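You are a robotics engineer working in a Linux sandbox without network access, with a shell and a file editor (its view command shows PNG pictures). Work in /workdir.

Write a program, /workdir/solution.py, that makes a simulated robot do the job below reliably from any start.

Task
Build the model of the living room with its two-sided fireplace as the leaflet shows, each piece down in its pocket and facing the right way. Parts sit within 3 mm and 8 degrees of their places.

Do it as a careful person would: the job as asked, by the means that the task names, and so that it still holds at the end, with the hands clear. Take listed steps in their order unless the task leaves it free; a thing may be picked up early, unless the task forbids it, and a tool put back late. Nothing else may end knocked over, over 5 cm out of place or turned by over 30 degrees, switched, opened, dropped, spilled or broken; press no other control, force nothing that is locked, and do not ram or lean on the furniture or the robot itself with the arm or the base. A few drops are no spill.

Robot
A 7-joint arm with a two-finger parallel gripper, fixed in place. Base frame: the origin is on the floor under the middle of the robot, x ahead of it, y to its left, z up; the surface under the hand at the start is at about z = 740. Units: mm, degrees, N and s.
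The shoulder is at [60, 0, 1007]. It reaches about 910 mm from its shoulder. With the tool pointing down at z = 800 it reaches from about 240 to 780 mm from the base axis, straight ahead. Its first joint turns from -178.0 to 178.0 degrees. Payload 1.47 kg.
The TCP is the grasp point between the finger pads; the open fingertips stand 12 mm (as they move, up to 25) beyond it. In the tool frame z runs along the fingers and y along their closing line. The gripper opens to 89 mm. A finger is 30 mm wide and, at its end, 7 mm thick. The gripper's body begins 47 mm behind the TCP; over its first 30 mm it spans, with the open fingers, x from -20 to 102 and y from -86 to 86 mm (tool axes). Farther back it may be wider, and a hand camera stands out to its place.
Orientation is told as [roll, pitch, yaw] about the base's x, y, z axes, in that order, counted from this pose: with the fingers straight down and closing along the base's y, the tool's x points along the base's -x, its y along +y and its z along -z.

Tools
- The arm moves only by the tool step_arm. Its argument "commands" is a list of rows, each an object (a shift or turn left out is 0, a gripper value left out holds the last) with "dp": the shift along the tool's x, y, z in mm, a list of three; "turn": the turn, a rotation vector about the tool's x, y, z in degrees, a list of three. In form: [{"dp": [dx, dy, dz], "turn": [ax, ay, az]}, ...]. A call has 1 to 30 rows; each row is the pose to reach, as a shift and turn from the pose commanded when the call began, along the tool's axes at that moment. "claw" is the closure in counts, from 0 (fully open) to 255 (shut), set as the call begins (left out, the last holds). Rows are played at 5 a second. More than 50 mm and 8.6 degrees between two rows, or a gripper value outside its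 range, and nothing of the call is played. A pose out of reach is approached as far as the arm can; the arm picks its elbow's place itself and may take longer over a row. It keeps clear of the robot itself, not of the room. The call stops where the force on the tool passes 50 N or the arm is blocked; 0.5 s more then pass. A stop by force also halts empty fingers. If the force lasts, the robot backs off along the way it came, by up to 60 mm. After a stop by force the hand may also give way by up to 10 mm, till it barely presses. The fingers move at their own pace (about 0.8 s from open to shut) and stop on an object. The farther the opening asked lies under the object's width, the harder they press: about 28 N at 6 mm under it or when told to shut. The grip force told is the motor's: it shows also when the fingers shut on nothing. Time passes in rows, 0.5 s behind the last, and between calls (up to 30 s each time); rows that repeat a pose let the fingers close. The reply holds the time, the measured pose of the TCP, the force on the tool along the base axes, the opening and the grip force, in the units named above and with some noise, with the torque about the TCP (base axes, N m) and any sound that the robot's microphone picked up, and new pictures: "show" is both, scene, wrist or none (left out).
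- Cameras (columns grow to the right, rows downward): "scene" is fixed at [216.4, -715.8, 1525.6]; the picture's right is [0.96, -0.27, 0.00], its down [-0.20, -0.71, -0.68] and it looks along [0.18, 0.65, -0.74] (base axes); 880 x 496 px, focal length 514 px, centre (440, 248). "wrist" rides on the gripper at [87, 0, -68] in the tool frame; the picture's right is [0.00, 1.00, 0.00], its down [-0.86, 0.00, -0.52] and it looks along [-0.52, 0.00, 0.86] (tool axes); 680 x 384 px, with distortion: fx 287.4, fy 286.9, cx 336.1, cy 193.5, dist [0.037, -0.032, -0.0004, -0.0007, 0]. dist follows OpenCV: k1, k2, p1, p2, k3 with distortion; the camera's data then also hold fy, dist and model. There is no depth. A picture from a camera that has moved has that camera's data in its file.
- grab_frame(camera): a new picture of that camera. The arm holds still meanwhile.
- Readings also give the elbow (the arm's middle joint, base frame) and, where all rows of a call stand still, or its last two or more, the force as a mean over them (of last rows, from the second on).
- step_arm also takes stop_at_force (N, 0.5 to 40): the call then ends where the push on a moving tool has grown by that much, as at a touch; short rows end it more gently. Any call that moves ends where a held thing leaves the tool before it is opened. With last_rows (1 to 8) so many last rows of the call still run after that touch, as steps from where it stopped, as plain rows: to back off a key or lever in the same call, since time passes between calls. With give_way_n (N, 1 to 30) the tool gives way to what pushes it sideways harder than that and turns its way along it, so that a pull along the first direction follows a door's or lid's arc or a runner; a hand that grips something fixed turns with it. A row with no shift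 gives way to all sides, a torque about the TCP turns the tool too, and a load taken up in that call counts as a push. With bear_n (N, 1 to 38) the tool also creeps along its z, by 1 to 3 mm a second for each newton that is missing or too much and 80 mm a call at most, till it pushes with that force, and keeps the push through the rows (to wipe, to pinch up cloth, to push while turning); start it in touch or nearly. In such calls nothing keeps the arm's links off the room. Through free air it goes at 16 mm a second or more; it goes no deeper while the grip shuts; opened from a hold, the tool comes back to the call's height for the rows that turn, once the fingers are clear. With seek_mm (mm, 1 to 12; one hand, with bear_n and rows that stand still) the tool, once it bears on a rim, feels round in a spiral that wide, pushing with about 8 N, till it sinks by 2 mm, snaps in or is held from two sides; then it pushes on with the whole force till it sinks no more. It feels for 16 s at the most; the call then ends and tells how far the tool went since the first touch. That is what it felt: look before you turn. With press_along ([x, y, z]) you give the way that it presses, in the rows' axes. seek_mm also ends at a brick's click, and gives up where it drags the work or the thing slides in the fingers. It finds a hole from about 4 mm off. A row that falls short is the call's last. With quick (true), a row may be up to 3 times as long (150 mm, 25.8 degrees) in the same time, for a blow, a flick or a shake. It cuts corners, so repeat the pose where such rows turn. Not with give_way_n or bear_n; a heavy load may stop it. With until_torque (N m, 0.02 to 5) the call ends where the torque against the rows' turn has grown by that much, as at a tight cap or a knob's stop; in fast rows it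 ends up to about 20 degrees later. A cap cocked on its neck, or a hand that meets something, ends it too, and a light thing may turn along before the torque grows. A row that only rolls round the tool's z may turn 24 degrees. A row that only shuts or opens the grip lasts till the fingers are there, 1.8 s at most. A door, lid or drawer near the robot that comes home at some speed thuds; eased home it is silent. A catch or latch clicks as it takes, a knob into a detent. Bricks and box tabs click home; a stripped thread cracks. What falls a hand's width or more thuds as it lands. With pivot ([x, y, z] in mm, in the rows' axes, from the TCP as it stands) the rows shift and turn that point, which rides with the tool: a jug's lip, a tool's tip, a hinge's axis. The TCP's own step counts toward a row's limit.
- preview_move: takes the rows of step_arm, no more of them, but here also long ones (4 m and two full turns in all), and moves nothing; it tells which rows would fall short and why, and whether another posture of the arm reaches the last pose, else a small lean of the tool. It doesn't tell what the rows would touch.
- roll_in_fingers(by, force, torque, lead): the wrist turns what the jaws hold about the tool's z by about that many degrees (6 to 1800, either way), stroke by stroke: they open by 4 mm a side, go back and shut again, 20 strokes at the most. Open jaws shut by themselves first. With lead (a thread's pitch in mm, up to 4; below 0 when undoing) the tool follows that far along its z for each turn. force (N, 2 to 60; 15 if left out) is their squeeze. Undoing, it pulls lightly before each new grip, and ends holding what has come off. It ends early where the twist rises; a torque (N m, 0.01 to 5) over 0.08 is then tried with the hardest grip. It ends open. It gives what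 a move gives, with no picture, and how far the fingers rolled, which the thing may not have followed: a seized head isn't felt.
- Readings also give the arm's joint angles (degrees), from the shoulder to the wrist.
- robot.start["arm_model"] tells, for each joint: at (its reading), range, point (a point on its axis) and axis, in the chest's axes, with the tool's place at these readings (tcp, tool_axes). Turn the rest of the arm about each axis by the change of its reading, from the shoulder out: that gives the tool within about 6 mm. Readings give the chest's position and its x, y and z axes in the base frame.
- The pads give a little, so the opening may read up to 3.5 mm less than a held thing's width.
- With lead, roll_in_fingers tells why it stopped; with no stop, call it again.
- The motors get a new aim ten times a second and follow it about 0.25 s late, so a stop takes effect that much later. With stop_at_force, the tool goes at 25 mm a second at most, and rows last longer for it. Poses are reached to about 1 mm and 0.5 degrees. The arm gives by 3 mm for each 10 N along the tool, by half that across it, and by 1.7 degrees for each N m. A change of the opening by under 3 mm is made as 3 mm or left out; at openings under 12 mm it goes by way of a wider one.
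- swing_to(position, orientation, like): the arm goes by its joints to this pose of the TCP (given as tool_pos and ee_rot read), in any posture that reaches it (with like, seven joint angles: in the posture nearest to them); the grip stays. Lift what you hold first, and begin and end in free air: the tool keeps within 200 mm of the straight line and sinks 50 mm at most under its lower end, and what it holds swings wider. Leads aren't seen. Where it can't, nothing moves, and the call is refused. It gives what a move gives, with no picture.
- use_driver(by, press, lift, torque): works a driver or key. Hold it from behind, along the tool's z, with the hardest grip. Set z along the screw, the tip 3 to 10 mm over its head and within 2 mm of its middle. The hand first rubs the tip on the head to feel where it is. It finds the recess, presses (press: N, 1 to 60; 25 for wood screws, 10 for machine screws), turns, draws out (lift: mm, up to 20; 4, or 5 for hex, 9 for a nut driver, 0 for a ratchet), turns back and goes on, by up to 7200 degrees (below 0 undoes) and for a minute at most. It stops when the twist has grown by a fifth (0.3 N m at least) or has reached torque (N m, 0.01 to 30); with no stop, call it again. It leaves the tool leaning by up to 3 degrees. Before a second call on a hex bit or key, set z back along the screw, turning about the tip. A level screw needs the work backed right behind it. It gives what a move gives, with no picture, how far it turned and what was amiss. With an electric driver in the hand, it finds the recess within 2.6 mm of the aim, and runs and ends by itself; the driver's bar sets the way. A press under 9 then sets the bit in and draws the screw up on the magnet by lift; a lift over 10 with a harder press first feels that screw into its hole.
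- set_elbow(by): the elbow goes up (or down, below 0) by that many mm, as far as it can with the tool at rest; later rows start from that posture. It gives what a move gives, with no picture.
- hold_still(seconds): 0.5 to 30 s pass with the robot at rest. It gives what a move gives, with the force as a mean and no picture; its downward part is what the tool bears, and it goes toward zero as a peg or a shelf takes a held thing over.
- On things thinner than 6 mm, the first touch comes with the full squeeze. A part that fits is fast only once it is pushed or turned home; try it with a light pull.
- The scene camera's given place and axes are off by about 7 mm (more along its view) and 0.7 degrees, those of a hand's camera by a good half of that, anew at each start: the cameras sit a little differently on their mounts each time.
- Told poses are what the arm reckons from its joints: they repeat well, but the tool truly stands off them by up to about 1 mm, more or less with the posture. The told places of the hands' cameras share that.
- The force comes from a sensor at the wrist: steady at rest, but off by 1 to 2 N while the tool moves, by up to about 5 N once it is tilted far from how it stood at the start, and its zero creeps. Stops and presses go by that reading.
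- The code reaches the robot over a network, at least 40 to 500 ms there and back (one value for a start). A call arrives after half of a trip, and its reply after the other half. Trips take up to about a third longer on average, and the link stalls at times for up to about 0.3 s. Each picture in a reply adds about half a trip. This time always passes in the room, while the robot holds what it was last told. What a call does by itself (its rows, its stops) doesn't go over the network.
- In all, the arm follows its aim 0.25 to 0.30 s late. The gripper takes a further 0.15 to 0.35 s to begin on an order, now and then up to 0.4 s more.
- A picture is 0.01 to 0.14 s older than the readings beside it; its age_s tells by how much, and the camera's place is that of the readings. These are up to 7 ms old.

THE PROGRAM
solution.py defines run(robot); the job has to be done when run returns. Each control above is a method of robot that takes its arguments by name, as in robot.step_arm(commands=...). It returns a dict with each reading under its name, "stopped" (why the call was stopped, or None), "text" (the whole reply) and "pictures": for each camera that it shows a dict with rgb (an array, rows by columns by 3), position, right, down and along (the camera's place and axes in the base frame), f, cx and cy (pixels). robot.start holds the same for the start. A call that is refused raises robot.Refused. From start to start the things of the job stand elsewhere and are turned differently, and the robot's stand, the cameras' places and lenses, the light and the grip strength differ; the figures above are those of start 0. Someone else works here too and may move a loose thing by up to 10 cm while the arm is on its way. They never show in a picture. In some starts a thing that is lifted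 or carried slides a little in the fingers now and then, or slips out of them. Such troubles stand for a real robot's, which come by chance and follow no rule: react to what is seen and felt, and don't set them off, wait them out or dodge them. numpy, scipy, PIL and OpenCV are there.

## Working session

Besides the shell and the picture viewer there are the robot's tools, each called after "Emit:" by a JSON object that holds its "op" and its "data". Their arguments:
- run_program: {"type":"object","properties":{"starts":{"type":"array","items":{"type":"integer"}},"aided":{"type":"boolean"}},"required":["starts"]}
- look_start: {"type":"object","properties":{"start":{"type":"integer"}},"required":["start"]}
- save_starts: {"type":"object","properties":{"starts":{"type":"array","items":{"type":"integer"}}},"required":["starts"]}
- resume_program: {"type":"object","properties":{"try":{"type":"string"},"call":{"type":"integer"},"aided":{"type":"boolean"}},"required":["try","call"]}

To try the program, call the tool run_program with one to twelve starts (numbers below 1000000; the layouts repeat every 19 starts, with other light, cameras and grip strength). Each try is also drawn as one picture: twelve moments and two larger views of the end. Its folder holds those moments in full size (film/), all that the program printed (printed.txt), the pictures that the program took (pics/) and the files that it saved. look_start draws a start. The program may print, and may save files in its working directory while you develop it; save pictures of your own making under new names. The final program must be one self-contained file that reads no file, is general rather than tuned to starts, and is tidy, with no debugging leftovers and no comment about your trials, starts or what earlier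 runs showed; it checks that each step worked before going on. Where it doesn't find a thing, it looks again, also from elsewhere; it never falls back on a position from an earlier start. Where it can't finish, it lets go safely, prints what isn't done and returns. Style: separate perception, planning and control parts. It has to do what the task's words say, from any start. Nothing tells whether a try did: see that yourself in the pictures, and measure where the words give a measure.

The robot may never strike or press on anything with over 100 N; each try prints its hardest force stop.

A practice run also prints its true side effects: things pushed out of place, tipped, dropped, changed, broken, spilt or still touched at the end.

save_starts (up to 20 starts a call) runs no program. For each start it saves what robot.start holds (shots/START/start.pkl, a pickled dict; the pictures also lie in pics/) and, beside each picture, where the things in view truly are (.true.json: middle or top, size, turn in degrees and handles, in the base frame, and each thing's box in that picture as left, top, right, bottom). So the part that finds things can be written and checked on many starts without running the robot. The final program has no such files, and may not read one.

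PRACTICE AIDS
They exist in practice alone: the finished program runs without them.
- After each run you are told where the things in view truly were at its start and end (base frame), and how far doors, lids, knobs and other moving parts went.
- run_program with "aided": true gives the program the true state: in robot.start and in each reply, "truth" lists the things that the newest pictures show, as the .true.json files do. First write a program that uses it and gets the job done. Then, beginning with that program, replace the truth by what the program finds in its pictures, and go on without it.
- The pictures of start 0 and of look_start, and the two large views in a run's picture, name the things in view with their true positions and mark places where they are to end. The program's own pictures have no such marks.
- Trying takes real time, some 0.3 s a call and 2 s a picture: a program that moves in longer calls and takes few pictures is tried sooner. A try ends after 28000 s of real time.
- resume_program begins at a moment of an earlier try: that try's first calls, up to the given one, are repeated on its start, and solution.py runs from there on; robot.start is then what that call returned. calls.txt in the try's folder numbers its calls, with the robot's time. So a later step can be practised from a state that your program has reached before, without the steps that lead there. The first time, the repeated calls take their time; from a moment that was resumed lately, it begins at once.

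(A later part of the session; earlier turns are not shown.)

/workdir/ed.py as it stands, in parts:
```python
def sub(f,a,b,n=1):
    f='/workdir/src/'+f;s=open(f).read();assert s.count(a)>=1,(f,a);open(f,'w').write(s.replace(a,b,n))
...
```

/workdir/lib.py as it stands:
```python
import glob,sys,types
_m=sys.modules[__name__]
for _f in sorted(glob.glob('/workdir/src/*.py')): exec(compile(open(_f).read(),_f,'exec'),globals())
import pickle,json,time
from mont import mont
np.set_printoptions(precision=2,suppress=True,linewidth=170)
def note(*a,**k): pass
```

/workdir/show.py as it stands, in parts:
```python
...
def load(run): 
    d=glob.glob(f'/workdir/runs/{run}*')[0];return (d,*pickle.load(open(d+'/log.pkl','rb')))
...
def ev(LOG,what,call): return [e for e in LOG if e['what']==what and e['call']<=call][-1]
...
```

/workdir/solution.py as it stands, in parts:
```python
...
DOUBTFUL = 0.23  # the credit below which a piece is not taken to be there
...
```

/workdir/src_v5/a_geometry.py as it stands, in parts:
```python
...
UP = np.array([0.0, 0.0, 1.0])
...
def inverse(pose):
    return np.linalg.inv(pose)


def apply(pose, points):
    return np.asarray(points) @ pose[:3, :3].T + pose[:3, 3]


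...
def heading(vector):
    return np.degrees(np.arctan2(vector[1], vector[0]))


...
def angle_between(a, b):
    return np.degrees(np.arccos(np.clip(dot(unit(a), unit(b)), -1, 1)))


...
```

View /workdir/v/a.png

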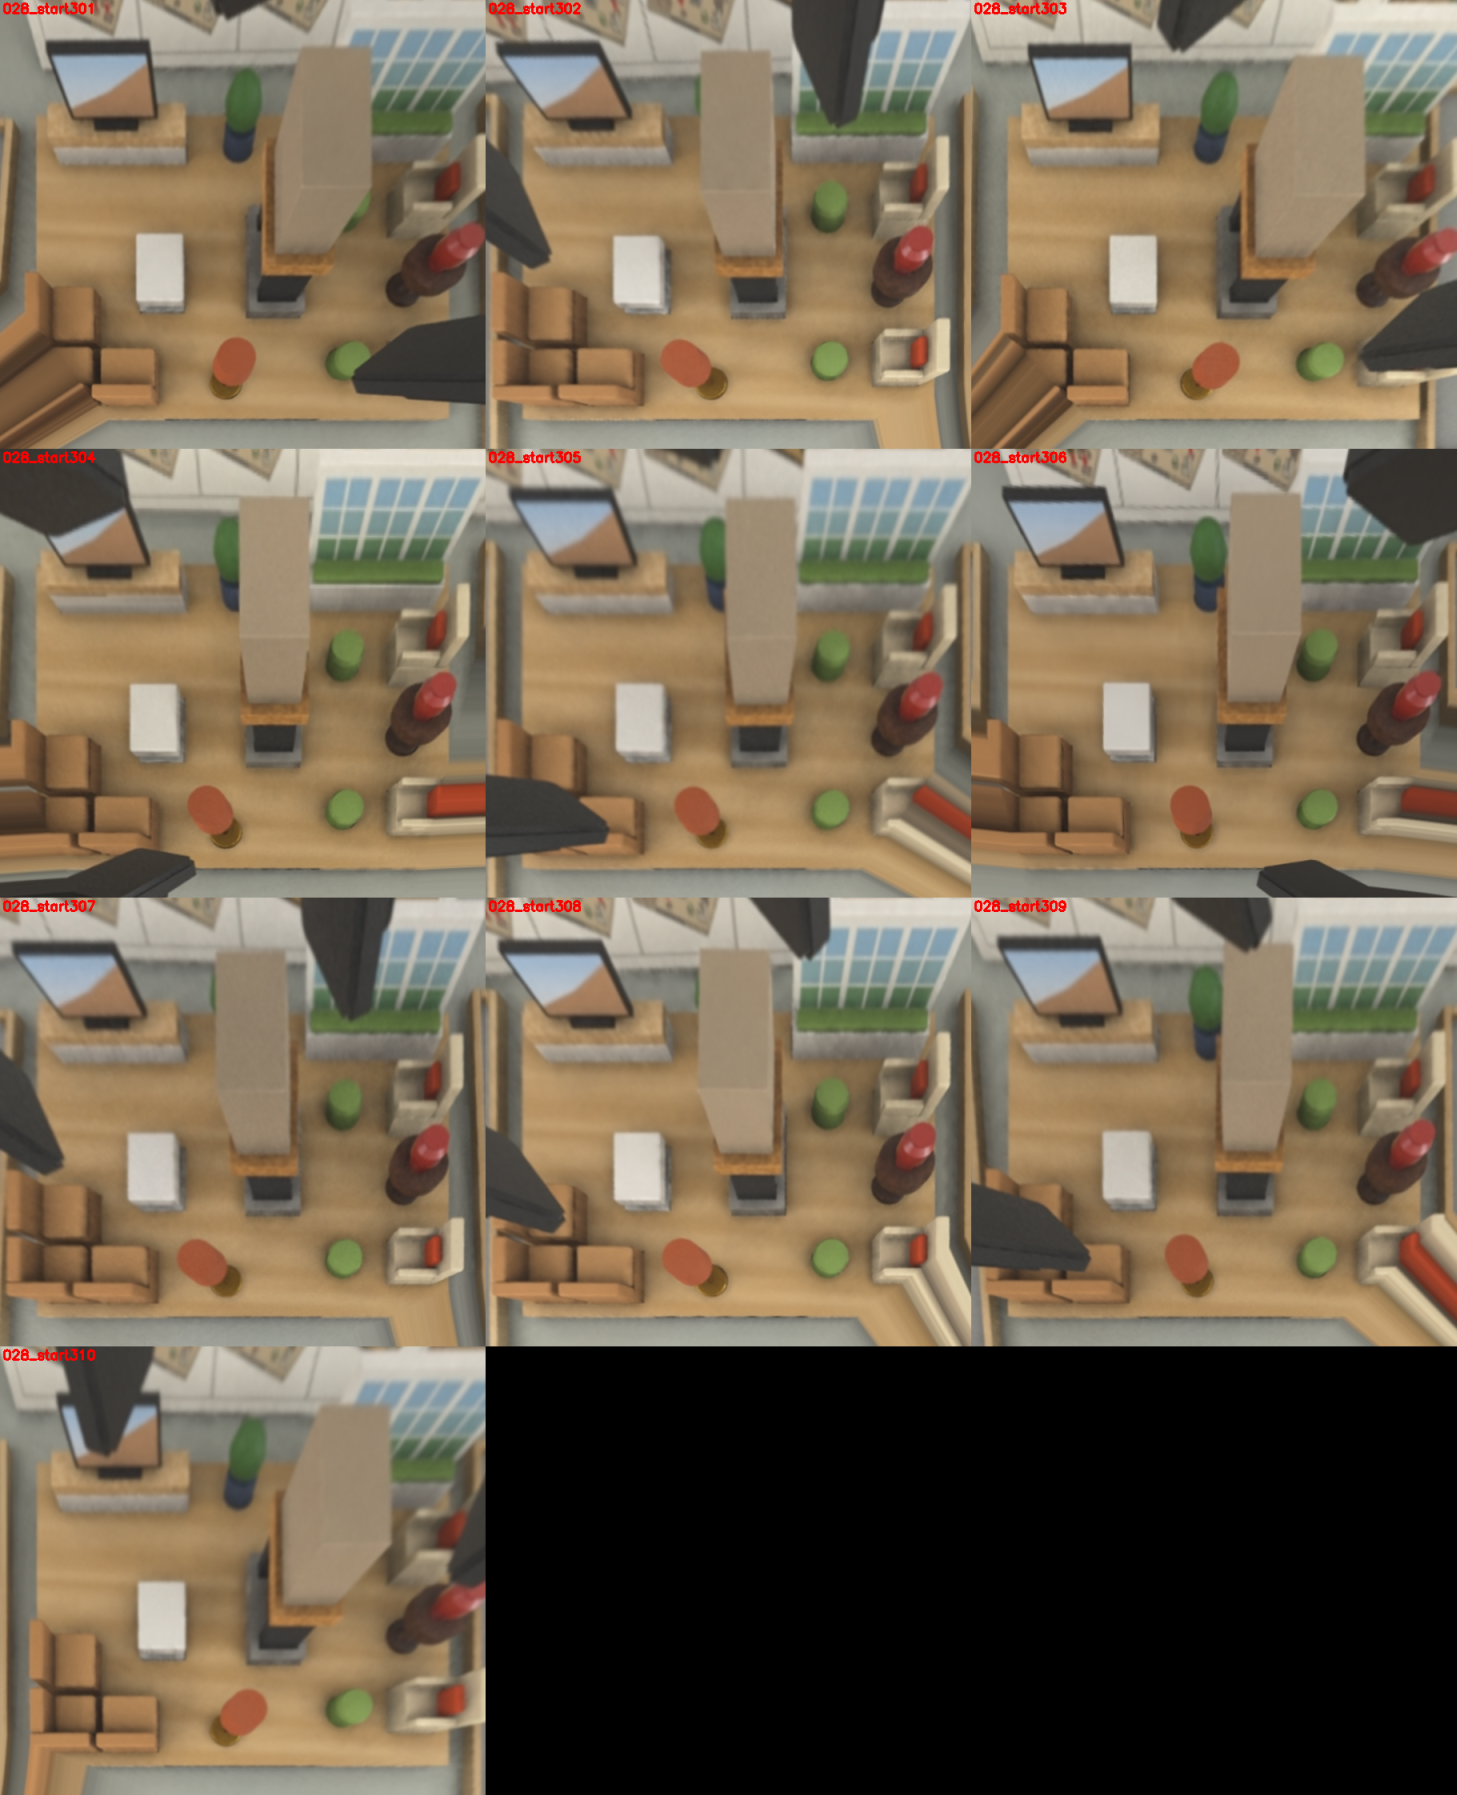

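```bash
cd /workdir && export OMP_NUM_THREADS=1 OPENBLAS_NUM_THREADS=1; python3 - <<'E'
from show import *
for r,a,b in (('028_start303',28,46),('028_start306',148,163),('028_start306',224,266)):
    d,LOG,CALLS,st=load(r);print('==',r)
    T=ev(LOG,'stock',a)['table']
    for e in LOG:
        if a<=e['call']<=b:
            if e['what']=='plan': print(e['call'],'plan',e['kind'],apply(inverse(T),e['source'][:3,3]).round(1),round(heading((inverse(T)@e['source'])[:3,0])),'tilt',round(angle_between(e['source'][:3,2],UP)),'->',apply(inverse(T),e['target'][:3,3]).round(1),'cost',round(e['cost'],1))
            if e['what']=='sight': print(e['call'],'sight',e['moved'].round(1),round(e['credit'],2))
            if e['what']=='setback': print(e['call'],e['why'])
    print([ (i+1,round(float(np.linalg.norm(c[2]['force'])),1)) for i,c in enumerate(CALLS) if np.linalg.norm(c[2]['force'])>7])
E
grep -n "DOUBTFUL" src/*.py | head; cat seq.py
```

```text
== 028_start303
src/e_finding.py:7:DOUBTFUL = 0.23  # the credit below which a piece is not taken to be there
src/e_finding.py:316:        if score > DOUBTFUL and body.kind in workplace.missing() and not any(map(body.overlaps, workplace.pieces())):
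src/e_finding.py:397:        return amount > 20 and credit(seen, views, others) < DOUBTFUL
src/e_finding.py:410:        return edge_support(shape, seated, views, others)[1] > 30 and (displaced or if_seated < DOUBTFUL)
src/h_control.py:293:        tool = self.sight_piece(views, DOUBTFUL)
src/h_control.py:300:        tool = self.sight_piece(views + [self.scout.view()], DOUBTFUL / 3)
src/h_control.py:402:        if credit(piece, views, self.others) < DOUBTFUL:
from show import *
d,LOG,CALLS,st=load(sys.argv[1]);a,b=map(int,sys.argv[2:4]);ims=[];lab=[];table=ev(LOG,'stock',9999)['table']
for c in range(a,b+1):
    n,kw,r=CALLS[c-1];t=inverse(table)@tool_pose(r)
    print(c,round(r['time_s']),len(kw.get('commands',[])),{k:v for k,v in kw.items() if k not in('commands','show','press_along')},t[:3,3].round(1),'yaw',round(split_turn(t[:3,:3])[0]),'lean',round(angle_between(t[:3,2],-UP)),'w',r['gripper_width'],'F',r['force'],r['stopped'] or '',[l for l in r['text'].splitlines() if 'sound' in l or 'reach' in l])
    if 'wrist' in r['pictures']: ims.append(np.clip(rview(d,LOG,CALLS,c).image,0,255)[...,::-1].astype(np.uint8));lab.append(c)
if ims: mont(ims[:12],'v/a.png',3,.65,lab)Traceback (most recent call last):
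  File "<stdin>", line 4, in <module>
  File "/workdir/show.py", line 22, in ev
    def ev(LOG,what,call): return [e for e in LOG if e['what']==what and e['call']<=call][-1]
                                  ~~~~~~~~~~~~~~~~~~~~~~~~~~~~~~~~~~~~~~~~~~~~~~~~~~~~~~~^^^^
IndexError: list index out of range
```

```bash
cd /workdir && export OMP_NUM_THREADS=1 OPENBLAS_NUM_THREADS=1; python3 - <<'E'
from show import *
for r,a,b in (('028_start303',28,46),('028_start306',148,163),('028_start306',206,266)):
    d,LOG,CALLS,st=load(r);print('==',r)
    T=ev(LOG,'stock',999)['table']
    for e in LOG:
        if a<=e['call']<=b:
            if e['what']=='plan': print(e['call'],'plan',e['kind'],apply(inverse(T),e['source'][:3,3]).round(1),round(heading((inverse(T)@e['source'])[:3,0])),'tilt',round(angle_between(e['source'][:3,2],UP)),'->',apply(inverse(T),e['target'][:3,3]).round(1),'cost',round(e['cost'],1))
            if e['what']=='sight': print(e['call'],'sight',e['moved'].round(1),round(e['credit'],2))
            if e['what']=='setback': print(e['call'],e['why'])
    print([ (i+1,round(float(np.linalg.norm(c[2]['force'])),1)) for i,c in enumerate(CALLS) if np.linalg.norm(c[2]['force'])>7])
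E
python3 seq.py 028_start306 149 156
```

```text
== 028_start303
29 plan hearth [-275.7   41.3    4.8] -89 tilt 0 -> [25. -0. 15.] cost 4.3
31 sight [-0.3 -0.  -0.1 -0.  -0.  -0.1] 0.89
33 sight [ 0.   0.  -0.1 -0.   0.  -0. ] 0.11
38 hearth: the fingers did not close on the piece
45 plan hearth [-307.8   53.5    4.7] -91 tilt 0 -> [25. -0. 15.] cost 4.2
[]
== 028_start306
149 plan media unit [-365.   108.4    4.9] 2 tilt 0 -> [-98.3  98.2  15.1] cost 3.7
151 sight [-0.2  0.1  0.1 -0.  -0.  -0.1] 0.95
154 media unit: the fingers met something
162 plan media unit [-329.3   71.6    4.9] -172 tilt 0 -> [-98.3  98.2  15.1] cost 2.6
[]
== 028_start306
207 plan armchair [-395.1  -49.8    5. ] -175 tilt 0 -> [137.9  42.2  15.1] cost 2.6
209 sight [ 0.4  0.2  0.   0.   0.  -0.2] 0.72
211 sight [-0.1 -0.1  0.   0.   0.  -0.1] 0.58
218 armchair: the piece slipped in the fingers or out of them
225 plan armchair [125.3  88.8  33. ] -90 tilt 79 -> [-346.6   -5.2   23. ] cost 2.9
226 sight [-0.  -0.5  0.1  0.   0.  -0.2] 0.59
227 sight [0.1 0.2 0.1 0.1 0.  0. ] 0.49
237 plan armchair [ 375.  -115.4    5. ] 152 tilt 0 -> [137.9  41.9  15. ] cost 2.7
239 sight [ 0.2  0.2  0.1  0.  -0.  -0.1] 0.75
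241 sight [ 0.   0.1  0.2  0.1  0.  -0.2] 0.62
251 plan armchair [-348.2   -5.7   23. ] 74 tilt 90 -> [-368.  -20.    5.] cost 7.7
252 sight [ 1.3 -0.7 -0.2 -0.   0.  -0.6] 0.61
254 sight [-0.7  0.7  0.7 -0.   0.   0.7] 0.6
264 plan armchair [-367.9  -20.     5. ] 35 tilt 0 -> [138.2 -80.1  15.6] cost 2.2
266 sight [-0.   0.1  0.1 -0.   0.  -0.2] 0.77
[]
149 481 14 {'stop_at_force': 6} [-90.2 -93.9  98.1] yaw -179 lean 0 w 52.1 F [-0.1, -0.2, -0.3]  []
150 487 25 {'claw': 152} [-327.7   85.9  154.6] yaw -19 lean 13 w 36.0 F [0.6, 0.0, 0.0]  []
151 489 8 {'claw': 152} [-358.   108.3  102.7] yaw 2 lean 15 w 36.0 F [0.5, -0.8, -0.3]  []
152 493 15 {'stop_at_force': 4} [-357.5  109.2   58.3] yaw 2 lean 15 w 36.0 F [0.7, -0.5, -0.5] stopped in row 12: the force on the tool changed by as much as was asked; the commanded pose now lies on the row's line, as far along as the tool got []
153 494 3 {} [-357.7  109.3   58.3] yaw 2 lean 15 w 36.0 F [0.4, -0.7, -0.7]  []
154 498 14 {'stop_at_force': 8} [-358.3  108.7  118.4] yaw 2 lean 15 w 36.0 F [0.5, -0.5, -0.4]  []
155 503 19 {'claw': 0} [-329.4   -3.7  199.3] yaw 96 lean 8 w 88.7 F [0.1, -0.5, -0.3]  []
156 505 0 {'by': 250} [-329.7   -3.1  198.4] yaw 97 lean 8 w 88.7 F [0.1, -0.4, -0.4]  ['out of reach, approached as far as the arm can: row 1']
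```

View /workdir/v/a.png

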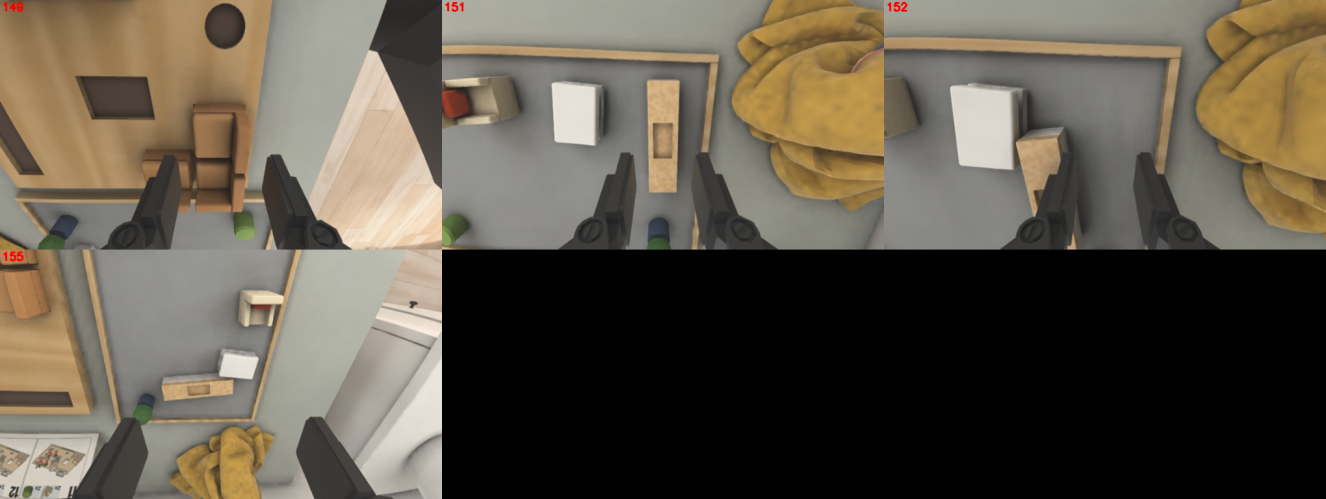

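```bash
cd /workdir && export OMP_NUM_THREADS=1 OPENBLAS_NUM_THREADS=1; python3 - <<'E'
from show import *
out=[];n=0
for f in sorted(glob.glob('runs/02[2-8]*/log.pkl')):
    r=f.split('/')[1]
    try: d,LOG,CALLS,st=load(r)
    except Exception as e: continue
    L=[e for e in LOG if e['what'] in('sight','plan','closed','setback')]
    for i,e in enumerate(L[:-1]):
        if e['what']=='sight' and L[i-1]['what']=='sight':
            n+=1
            if e['credit']<.26: out.append((round(e['credit'],2),r,e['call'],e['kind'],L[i+1]['what'],L[i+1].get('why','')))
print(n)
for o in sorted(out): print(*o)
E
```

```text
1424
0.0 023_start111 46 fire setback fire: the fingers did not close on the piece
0.0 023_start116 30 hearth setback hearth: the fingers did not close on the piece
0.0 026_start211 44 fire setback fire: the piece is not where it was
0.0 027_start222 79 fire setback fire: the piece is not where it was
0.0 028_start301 50 fire setback fire: the piece is not where it was
0.0 028_start304 51 fire setback fire: the piece is not where it was
0.01 028_start310 164 coffee table setback coffee table: the piece is not where it was
0.11 028_start303 33 hearth setback hearth: the fingers did not close on the piece
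0.19 024_start112 177 corner closed 
0.26 027_start229 188 armchair closed 
0.26 028_start310 59 firebox closed 
```

```bash
cd /workdir && python3 - <<'E'
from ed import *
sub('h_control.py',"DOUBTFUL / 3)","0.6 * DOUBTFUL)")
E
python3 build.py; python3 unused.py; sed -n 1,480p solution.py
```

```text
def run
2249 lines; >120: 42 >130: 0 max 126
[]
import copy
import itertools
from collections import Counter
from contextlib import suppress
from dataclasses import dataclass, field
from functools import cache, cached_property
from operator import itemgetter

import cv2
import numpy as np
from scipy import ndimage
from scipy.spatial import ConvexHull, cKDTree
from scipy.spatial.transform import Rotation

# ======================================================================================
# Geometry: poses are 4 x 4 matrices, lengths are in mm and angles in degrees
# ======================================================================================

UP = np.array([0.0, 0.0, 1.0])
SIX_WAYS = np.vstack([np.eye(3), -np.eye(3)])


def unit(v):
    v = np.asarray(v, float)
    return v / np.maximum(np.linalg.norm(v, axis=-1, keepdims=True), 1e-12)


def dot(a, b):
    return np.einsum("...i,...i->...", a, b)


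def turn(vector):
    return Rotation.from_rotvec(vector, degrees=True).as_matrix()


def turn_vector(matrix):
    return Rotation.from_matrix(matrix).as_rotvec(degrees=True)


def make_pose(position=(0, 0, 0), rotation=np.eye(3)):
    pose = np.eye(4)
    pose[:3, :3], pose[:3, 3] = rotation, position
    return pose


def flat_pose(x, y, z, yaw=0.0):
    return make_pose((x, y, z), turn(UP * yaw))


def inverse(pose):
    return np.linalg.inv(pose)


def apply(pose, points):
    return np.asarray(points) @ pose[:3, :3].T + pose[:3, 3]


def shifted(pose, by):
    return make_pose(pose[:3, 3] + by, pose[:3, :3])


def nudged(pose, twist):
    """The pose shifted by twist[:3] and turned about its own origin by twist[3:], in outer axes."""
    return make_pose(pose[:3, 3] + twist[:3], turn(twist[3:]) @ pose[:3, :3])


def twist_between(start, end):
    return np.r_[end[:3, 3] - start[:3, 3], turn_vector(end[:3, :3] @ start[:3, :3].T)]


def heading(vector):
    return np.degrees(np.arctan2(vector[1], vector[0]))


def spin_of(rotation):
    """The turn about the vertical that comes nearest to the rotation."""
    return heading([rotation[0, 0] + rotation[1, 1], rotation[1, 0] - rotation[0, 1]])


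def upright(pose):
    return pose[2, 2] > 0.9


def direction(angle):
    return np.array([np.cos(np.radians(angle)), np.sin(np.radians(angle)), 0.0])


def wrap(angle, period=360.0):
    return (angle + period / 2) % period - period / 2


def angle_between(a, b):
    return np.degrees(np.arccos(np.clip(dot(unit(a), unit(b)), -1, 1)))


def spread(low, high, step):
    """The middles of equal cells, about one step long, that fill the interval."""
    count = max(1, round((high - low) / step))
    return low + (np.arange(count) + 0.5) * (high - low) / count


def lattice(*axes):
    return np.stack(np.meshgrid(*axes, indexing="ij"), -1).reshape(-1, len(axes)).astype(float)


def thinned(points, step):
    """The indices of one point for each cell of that size."""
    return np.unique(np.floor(points / step + 0.37), axis=0, return_index=True)[1]


def scattered(points, count):
    """The indices of so many of the points, as far from each other as can be."""
    chosen, distances = [0], np.inf
    while len(chosen) < min(count, len(points)):
        distances = np.minimum(distances, np.linalg.norm(points - points[chosen[-1]], axis=1))
        chosen.append(distances.argmax())
    return chosen


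class Box:
    """A block of one material; a block of AIR is a recess in the solids listed before it."""

    def __init__(self, material, x, y, z, bevel=0.0):
        spans = [(-s / 2, s / 2) if np.isscalar(s) else s for s in (x, y, z)]
        self.material, self.bevel = material, bevel
        self.low, self.high = np.array(spans, float).T

    def contains(self, points):
        return np.all((points > self.low) & (points < self.high), -1)

    def creases(self, step):
        """Points along the edges, with the edges' directions."""
        for axis in range(3):
            axes = [(self.low[i], self.high[i]) for i in range(3)]
            if self.high[axis] - self.low[axis] > 3:
                axes[axis] = spread(self.low[axis] + 1, self.high[axis] - 1, step)
                points = lattice(*axes)
                yield points, np.tile(np.eye(3)[axis], (len(points), 1))

    def faces(self, step):
        """Points on the faces, with their outward normals and the area each stands for."""
        for axis, side in itertools.product(range(3), (-1, 1)):
            axes = [spread(self.low[i], self.high[i], step) for i in range(3)]
            axes[axis] = [self.high[axis] if side > 0 else self.low[axis]]
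            points = lattice(*axes)
            area = np.prod(np.delete(self.high - self.low, axis)) / len(points)
            yield points, np.tile(side * np.eye(3)[axis], (len(points), 1)), area


class Lathe:
    """A turned solid about an upright axis, given as (radius, height) from the bottom up."""

    bevel = 0.0

    def __init__(self, material, profile, at=(0.0, 0.0)):
        self.material, self.profile, self.centre = material, np.array(profile, float), np.r_[at, 0.0]
        radius = self.profile[:, 0].max()
        self.low = self.centre + [-radius, -radius, self.profile[0, 1]]
        self.high = self.centre + [radius, radius, self.profile[-1, 1]]

    def contains(self, points):
        p = points - self.centre
        limit = np.interp(p[..., 2], self.profile[:, 1], self.profile[:, 0], left=-1, right=-1)
        return np.hypot(p[..., 0], p[..., 1]) < limit

    def ring(self, radius, height, step):
        angles = spread(0, 2 * np.pi, min(step / max(radius, 0.1), 1.0))
        outward = np.c_[np.cos(angles), np.sin(angles), np.zeros(len(angles))]
        return self.centre + radius * outward + UP * height, outward

    def creases(self, step):
        for radius, height in self.profile[self.profile[:, 0] > 1.5]:
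            points, outward = self.ring(radius, height, step)
            yield points, np.cross(UP, outward)

    def outline(self, step):
        """Rows of radius, height, the normal's radial and upward parts, and length, along the profile."""
        line = np.vstack([(0, self.low[2]), self.profile, (0, self.high[2])])
        rows = []
        for a, b in zip(line[:-1], line[1:]):
            length, slope = np.linalg.norm(b - a), unit(b - a)
            places = spread(0, length, step) if length > 0 else []
            rows += [(*(a + slope * s), slope[1], -slope[0], length / len(places)) for s in places]
        return np.array(rows)

    def faces(self, step):
        for radius, height, radial, upward, length in self.outline(step):
            points, outward = self.ring(radius, height, step)
            yield points, radial * outward + upward * UP, 2 * np.pi * radius * length / len(points)

    @cached_property
    def flanks(self):
        rows = self.outline(1.5)
        return rows[rows[:, 2] > 0.2]

    def limbs(self, eye):
        """Where the curved surface turns away from the eye: points, directions and normals."""
        radius, height, radial, upward, _ = self.flanks.T
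        eye = eye - self.centre
        cosine = (radius - upward * (eye[2] - height) / radial) / max(np.hypot(eye[0], eye[1]), 1e-6)
        rows = np.tile(np.flatnonzero(np.abs(cosine) < 0.97), 2)
        angle = np.arctan2(eye[1], eye[0]) + np.arccos(cosine[rows]) * np.repeat([1, -1], len(rows) // 2)
        outward = np.c_[np.cos(angle), np.sin(angle), np.zeros(len(angle))]
        points = self.centre + radius[rows, None] * outward + height[rows, None] * UP
        along = radial[rows, None] * UP - upward[rows, None] * outward
        return points, along, radial[rows, None] * outward + upward[rows, None] * UP


class Samples(dict):
    """Named arrays of one length."""

    __getattr__ = dict.__getitem__

    @property
    def count(self):
        return len(next(iter(self.values())))

    def where(self, which):
        return Samples({name: values[which] for name, values in self.items()})

    @staticmethod
    def joined(parts):
        return Samples({name: np.concatenate([part[name] for part in parts]) for name in parts[0]})


class Shape:
    """A body made of solids, with the samples by which it is found in pictures and kept clear of."""

    def __init__(self, *solids, step=2.0):
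        self.solids, self.step = solids, step
        self.low = np.min([s.low for s in solids if s.material != AIR], 0)
        self.high = np.max([s.high for s in solids if s.material != AIR], 0)
        self.middle = (self.low + self.high) / 2
        self.radius = np.linalg.norm(self.high - self.middle)

    def material_at(self, points):
        material = np.zeros(points.shape[:-1], int)
        for solid in self.solids:
            material[solid.contains(points)] = solid.material
        return material

    @cached_property
    def skin(self):
        parts = []
        for solid in self.solids:
            for points, normals, area in solid.faces(1.5 * self.step):
                normals = -normals if solid.material == AIR else normals
                material = self.material_at(points - 0.05 * normals)
                bare = (self.material_at(points + 0.05 * normals) == AIR) & (material != AIR)
                bare &= (material == solid.material) | (solid.material == AIR)
                parts.append(Samples(point=points, normal=normals, material=material,
                                     area=np.full(len(points), area)).where(bare))
        return Samples.joined(parts)

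    @cached_property
    def edges(self):
        """Points on the body's edges, each with the normals, widths and materials of the two faces there."""
        parts = [Samples(point=p, along=t, bevel=np.full(len(p), s.bevel))
                 for s in self.solids for p, t in s.creases(self.step)]
        edges = Samples.joined(parts)
        first = unit(np.cross(edges.along, np.where(np.abs(edges.along[:, 2:]) > 0.9, [1.0, 0, 0], UP)))
        second = np.cross(edges.along, first)
        angles = spread(0, 2 * np.pi, 2 * np.pi / 48)
        ring = np.cos(angles)[:, None] * first[:, None] + np.sin(angles)[:, None] * second[:, None]
        empty = self.material_at(edges.point[:, None] + 0.2 * ring) == AIR
        outward = unit((ring * empty[..., None]).sum(1))
        bend = (np.pi * empty.mean(1) - np.pi / 2)[:, None, None]
        sideways = np.cross(edges.along, outward)[:, None] * np.array([1, -1])[:, None]
        normals = np.cos(bend) * outward[:, None] + np.sin(bend) * sideways
        runs = np.cos(bend) * sideways - np.sin(bend) * outward[:, None]
        walk = edges.point[:, None, None] + runs[:, :, None] * np.arange(0.5, 12, 0.5)[:, None]
        under = self.material_at(walk - 0.1 * normals[:, :, None])
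        same = (under == under[..., :1]) & (self.material_at(walk + 0.3 * normals[:, :, None]) == AIR)
        edges.update(point=edges.point - 0.4 * (edges.bevel * (bend[:, 0, 0] > 0.1))[:, None] * outward,
                     outward=outward, bend=np.degrees(2 * bend[:, 0, 0]), normals=normals,
                     spans=runs * 0.5 * (1 + np.cumprod(same, -1).sum(-1))[..., None], materials=under[..., 0])
        real = empty.any(1) & ~empty.all(1)
        real &= (np.abs(edges.bend) > 25) | (edges.materials[:, 0] != edges.materials[:, 1])
        edges = edges.where(real)
        twins = cKDTree(np.c_[edges.point, 3 * np.abs(edges.along)]).query_pairs(0.5 * self.step, output_type="ndarray")
        return edges.where(~np.isin(np.arange(edges.count), twins[:, 1]))

    @cached_property
    def folds(self):
        """In how many ways the body looks the same when turned about its upright axis; 0 if it is round."""
        inside = self.skin.point - 0.3 * self.skin.normal
        materials = self.material_at(inside)
        same = [np.mean(self.material_at(inside @ turn(UP * angle)) == materials) > 0.96 for angle in (37, 180)]
        return 0 if same[0] else 2 if same[1] else 1

    @cached_property
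    def centre_of_mass(self):
        return np.argwhere(self.core).mean(0) + 0.5 + self.low

    @cached_property
    def rests(self):
        """The poses in which the body lies still on level ground under its middle, the upright one first."""
        corners = self.edges.point[ConvexHull(self.edges.point).vertices]
        span = np.arange(-24, 25)
        tips = lattice(span, span if self.folds else [0], [0])
        sides = {0: [(90, 0, 0)], 2: [(90, 0, 0), (0, 90, 0)], 1: [(90, 0, 0), (0, 90, 0), (-90, 0, 0), (0, -90, 0)]}
        rests = [np.eye(4)]
        for side in sides[self.folds] + [(180, 0, 0)]:
            rotations = turn(tips) @ turn(side)
            heights = (rotations[:, 2] @ (self.centre_of_mass - corners).T).max(1) + 0.004 * np.linalg.norm(tips, axis=1)
            dips = (ndimage.minimum_filter(heights.reshape(len(span), -1), 5).ravel() == heights) & (np.abs(tips).max(1) < 24)
            if dips.any():
                rotation = rotations[np.where(dips, heights, np.inf).argmin()]
                rests.append(make_pose(np.r_[-(rotation @ self.middle)[:2], -(corners @ rotation[2]).min()], rotation))
        return rests

    @cached_property
    def core(self):
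        """Millimetre cells that lie well inside the body."""
        xs, ys, zs = (np.arange(a + 0.5, b + 0.5) for a, b in zip(self.low, self.high))
        slabs = [np.all(self.material_at(lattice(xs, ys, [z])[:, None] + 0.7 * SIX_WAYS) != AIR, 1) for z in zs]
        return np.stack(slabs, -1).reshape(len(xs), len(ys), -1)

    @cached_property
    def filling(self):
        """Points all through the body."""
        return 2 * np.argwhere(self.core[1::2, 1::2, 1::2]) + 1.5 + self.low

    @cached_property
    def pith(self):
        """Points all round the body, well under its skin."""
        points = self.skin.point - 2.2 * self.skin.normal
        return points[np.all(self.material_at(points[:, None] + 2 * SIX_WAYS) != AIR, 1)]

    def hides(self, points, eye):
        """Which of the points, in the body's own axes, the body hides from the eye."""
        rays = unit(eye - points)
        rays[np.abs(rays) < 1e-9] = 1e-9
        a, b = (self.low - points) / rays, (self.high - points) / rays
        enter, leave = np.maximum(np.minimum(a, b).max(1), 0.5), np.maximum(a, b).min(1)
        hidden = leave > enter + 1
        if hidden.any():
            enter, depth = enter[hidden], (leave - enter)[hidden]
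            steps = enter[:, None] + depth[:, None] * spread(0, 1, 2 / depth.max())
            cells = (points[hidden, None] + rays[hidden, None] * steps[..., None] - self.low).astype(int)
            cells = np.minimum(cells, np.array(self.core.shape) - 1)
            hidden[hidden] = self.core[cells[..., 0], cells[..., 1], cells[..., 2]].any(1)
        return hidden

    def contours(self, eye):
        """The edges and limbs that face the eye, with their kind and the faces that show beside them."""
        edges = self.edges
        facing = dot(edges.normals, unit(eye - edges.point)[:, None]) > 0
        rim = (facing.sum(1) == 1) & (edges.bend > 0)
        parts = [Samples(point=edges.point, along=edges.along, outward=edges.outward, rim=rim, bend=edges.bend,
                         spans=edges.spans, facing=facing, materials=edges.materials).where(rim | facing.all(1))]
        for solid in self.solids:
            if isinstance(solid, Lathe) and solid.material != AIR:
                points, along, normals = solid.limbs(eye)
                n, spans = len(points), np.repeat(-solid.profile[:, 0].max() * normals[:, None], 2, 1)
                limbs = Samples(point=points, along=along, outward=normals, rim=np.ones(n, bool), bend=np.full(n, 90.0),
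                                spans=spans, facing=np.tile([True, False], (n, 1)), materials=np.full((n, 2), solid.material))
                parts.append(limbs.where(self.material_at(points + 0.2 * normals) == AIR))
        contours = Samples.joined(parts)
        return contours.where(~self.hides(contours.point + 0.3 * contours.outward, eye))


# ======================================================================================
# The kit: each piece stands on its origin, and its front, if it has one, looks along -y
# ======================================================================================

(AIR, WOOD, POCKET, STONE, BLACK, CORK, TAUPE, TAN, WHITE, BIRCH, SCREEN, GREEN, CREAM, CUSHION, WALNUT,
 LOGS, FLAME, RED, SHADE, BRASS, LEAF, NAVY, GLASS, LAWN, FELT, LAMINATE) = range(26)


# How each material's upper faces look in the light that gives the plate its colour here.
PAINTS = {WOOD: [(190, 156, 110)], POCKET: [(93, 81, 73)], STONE: [(141, 135, 127)], BLACK: [(60, 60, 59)],
          CORK: [(172, 124, 77)], TAUPE: [(161, 142, 119)], TAN: [(180, 133, 88)], WHITE: [(215, 211, 203)],
          BIRCH: [(199, 164, 119)], GREEN: [(130, 156, 84)],
          SCREEN: [(160, 185, 212), (170, 134, 107), (190, 212, 240), (195, 155, 125), (205, 213, 218)],
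          CREAM: [(200, 186, 155)], CUSHION: [(140, 66, 48)], WALNUT: [(89, 68, 57)],
          LOGS: [(89, 68, 57), (118, 78, 50)], FLAME: [(205, 122, 52), (165, 102, 56)],
          RED: [(165, 66, 58), (128, 70, 65)], SHADE: [(168, 91, 61)], BRASS: [(160, 122, 48)], LEAF: [(78, 108, 66)],
          GLASS: [(150, 178, 200), (125, 152, 153), (115, 150, 108), (205, 208, 202)], NAVY: [(62, 69, 84)],
          LAWN: [(88, 112, 62)], FELT: [(125, 124, 121)], LAMINATE: [(171, 172, 161)]}


def flame(y, tip):
    return Lathe(FLAME, [(3.8, 16), (4.9, 19), (0.3, tip)], (0, y))


SHAPES = {
    "hearth": Shape(Box(STONE, 44, 84, (0, 16)), Box(AIR, 19, 29, (12, 16)),
                    Box(AIR, 31, (21.5, 34.5), (12, 16)), Box(AIR, 31, (-34.5, -21.5), (12, 16))),
    "fire": Shape(Box(LOGS, 18, 28, (0, 16)), flame(-8.5, 26), flame(0, 30), flame(8.5, 26)),
    "firebox": Shape(Box(BLACK, 30, 68, (0, 46)), Box(AIR, 30, 44, (0, 36)), Box(BLACK, 14, 30, (46, 63))),
    "mantel": Shape(Box(CORK, 42, 78, (0, 10)), Box(AIR, 15, 31, (0, 10))),
    "chimney": Shape(Box(TAUPE, 32, 64, (0, 46)), Box(AIR, 15, 31, (0, 8))),
    "corner": Shape(Box(TAN, 42, 42, (0, 20), 1), Box(TAN, 42, (11, 21), (20, 42), 1.5),
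                    Box(TAN, (11, 21), (-21, 11), (20, 42), 1.5), Box(TAN, (-20.8, 11), (-20.8, 11), (20, 24), 2)),
    "seat": Shape(Box(TAN, 42, 42, (0, 20), 1), Box(TAN, 42, (11, 21), (20, 42), 1.5),
                  Box(TAN, 41.6, (-20.8, 11), (20, 24), 2)),
    "coffee table": Shape(Box(WHITE, 36, 52, (0, 8), 1), Box(BLACK, 14, 30, (8, 14)), Box(WHITE, 36, 52, (14, 24), 1)),
    "media unit": Shape(Box(WHITE, 104, 26, (0, 19)), Box(BIRCH, 104, 26, (19, 26)), Box(AIR, 33, 17, (22, 26))),
    "television": Shape(Box(BLACK, 32, 16, (0, 7)), Box(BLACK, 64, 7, (7, 45)), Box(SCREEN, 59, (-3.5, -2), (9.5, 42.5))),
    "armchair": Shape(Box(CREAM, 36, 38, (0, 23)), Box(CREAM, 36, (10, 19), (23, 52), 1.5),
                      Box(CREAM, (12, 18), (-19, 10), (23, 34), 1.5), Box(CREAM, (-18, -12), (-19, 10), (23, 34), 1.5),
                      Box(CUSHION, 21, (3, 10), (23, 40), 2.5)),
    "ottoman": Shape(Lathe(GREEN, [(13.5, 0), (13.5, 21.2), (12, 24.1), (0.5, 25.2)])),
    "pedestal": Shape(Lathe(WALNUT, [(14, 0), (14, 7), (6, 8), (4, 14), (4, 31), (20, 31), (20, 40)]),
                      Lathe(AIR, [(8, 36), (8, 40)])),
    "vase": Shape(Lathe(RED, [(7.2, 0), (7.2, 6.3), (8.7, 9.3), (9.9, 16.5), (10.1, 22), (7.6, 26.3), (8, 28)])),
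    "window": Shape(Box(WHITE, 104, 26, (0, 24)), Box(WHITE, 104, (3, 13), (24, 76)),
                    Box(LAWN, 98.5, (-12.5, 3), (24, 26.5), 1.5),
                    *[Box(GLASS, (x - 14, x + 14), (3, 4), (26.5, 70)) for x in (-32.6, 0, 32.6)]),
    "lamp": Shape(Lathe(BRASS, [(12.7, 0), (12.7, 7), (2.7, 8), (2.7, 54)]), Lathe(SHADE, [(13, 54), (11.4, 74)])),
    "plant": Shape(Lathe(NAVY, [(12, 0), (12, 23), (10, 24)]),
                   Lathe(LEAF, [(8.5, 24), (12, 28.5), (13.3, 37), (9, 48.5), (0.5, 55)])),
}

TABLE_HEIGHT = 740.0  # roughly; the pictures tell it exactly
PLATE_SIZE = np.array([340.0, 250.0, 20.0])
POCKET_DEPTH = 5.0
BACK_OF_WORKPLACE = 170.0  # farther behind the plate's middle stand the leaflet, the wall and other things

# The pockets' middles and sizes, with x to the right and y upward as in the leaflet's view from above.
POCKETS = [((25, 0), (45, 85)), ((-138, -93), (43, 43)), ((-138, -46), (43, 43)), ((-91, -93), (43, 43)),
           ((-98, 98), (105, 27)), ((-66, -12), (37, 53)), ((138, 42), (39, 37)), ((138, -80), (39, 37)),
           ((104, 100), (105, 27)), ((82, 42), (28,)), ((82, -80), (28,)), ((132, -19), (29,)),
           ((-14, -96), (27,)), ((-4, 98), (25,))]


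def pocket(material, middle, size, low, high):
    if len(size) == 1:
        return Lathe(material, [(size[0] / 2, low), (size[0] / 2, high)], middle)
    return Box(material, *[(m - s / 2, m + s / 2) for m, s in zip(middle, size)], (low, high))


PLATE = Shape(Box(WOOD, *PLATE_SIZE[:2], (-PLATE_SIZE[2], 0)),
              Box(POCKET, *(PLATE_SIZE[:2] - 8), (-POCKET_DEPTH - 2, -POCKET_DEPTH)),
              *[pocket(AIR, middle, size, -POCKET_DEPTH, 0) for middle, size in POCKETS], step=3.0)
# The free part of the table, round the plate's middle.
TABLE_TOP = Shape(Box(LAMINATE, 1200, (-215, BACK_OF_WORKPLACE + 20), (-20, 0)), step=4.0)
TRAY_FLOOR = 5.0
TRAY = Shape(Box(WOOD, 239.5, 329.5, (0, 10.5)), Box(FELT, 226.5, 316.5, (4, TRAY_FLOOR)),
             Box(AIR, 226.5, 316.5, (TRAY_FLOOR, 10.5)), step=3.0)


@dataclass(eq=False)
class Step:
    """A piece's place: on the plate or on an earlier step's piece, and how deep it goes in."""

    kind: str
    x: float = 0.0
    y: float = 0.0
    yaw: float = 0.0
    on: str = "plate"
    floor: float = -POCKET_DEPTH
    depth: float = POCKET_DEPTH

    @property
    def place(self):
        return flat_pose(self.x, self.y, self.floor, self.yaw)


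LEAFLET = [
    Step("hearth", 25, 0), Step("fire", on="hearth", floor=12, depth=4), Step("firebox", on="hearth", floor=12, depth=4),
    Step("mantel", on="firebox", floor=46, depth=17), Step("chimney", on="firebox", floor=56, depth=7),
    Step("corner", -138, -93, 180), Step("seat", -138, -46, 90), Step("seat", -91, -93, 180),
    Step("media unit", -98, 98), Step("coffee table", -66, -12), Step("television", on="media unit", floor=22, depth=4),
    Step("armchair", 138, 42, -90), Step("armchair", 138, -80, -90), Step("ottoman", 82, 42), Step("ottoman", 82, -80),
    Step("pedestal", 132, -19), Step("vase", on="pedestal", floor=36, depth=4),
    Step("window", 104, 100), Step("lamp", -14, -96), Step("plant", -4, 98),
]


# ======================================================================================
# The robot's body: hand outline and arm kinematics
# ======================================================================================

FULL_OPENING = 88.8
WRIST_RADIUS = 70
HAND_DOWN = np.diag([-1.0, 1.0, -1.0])
```

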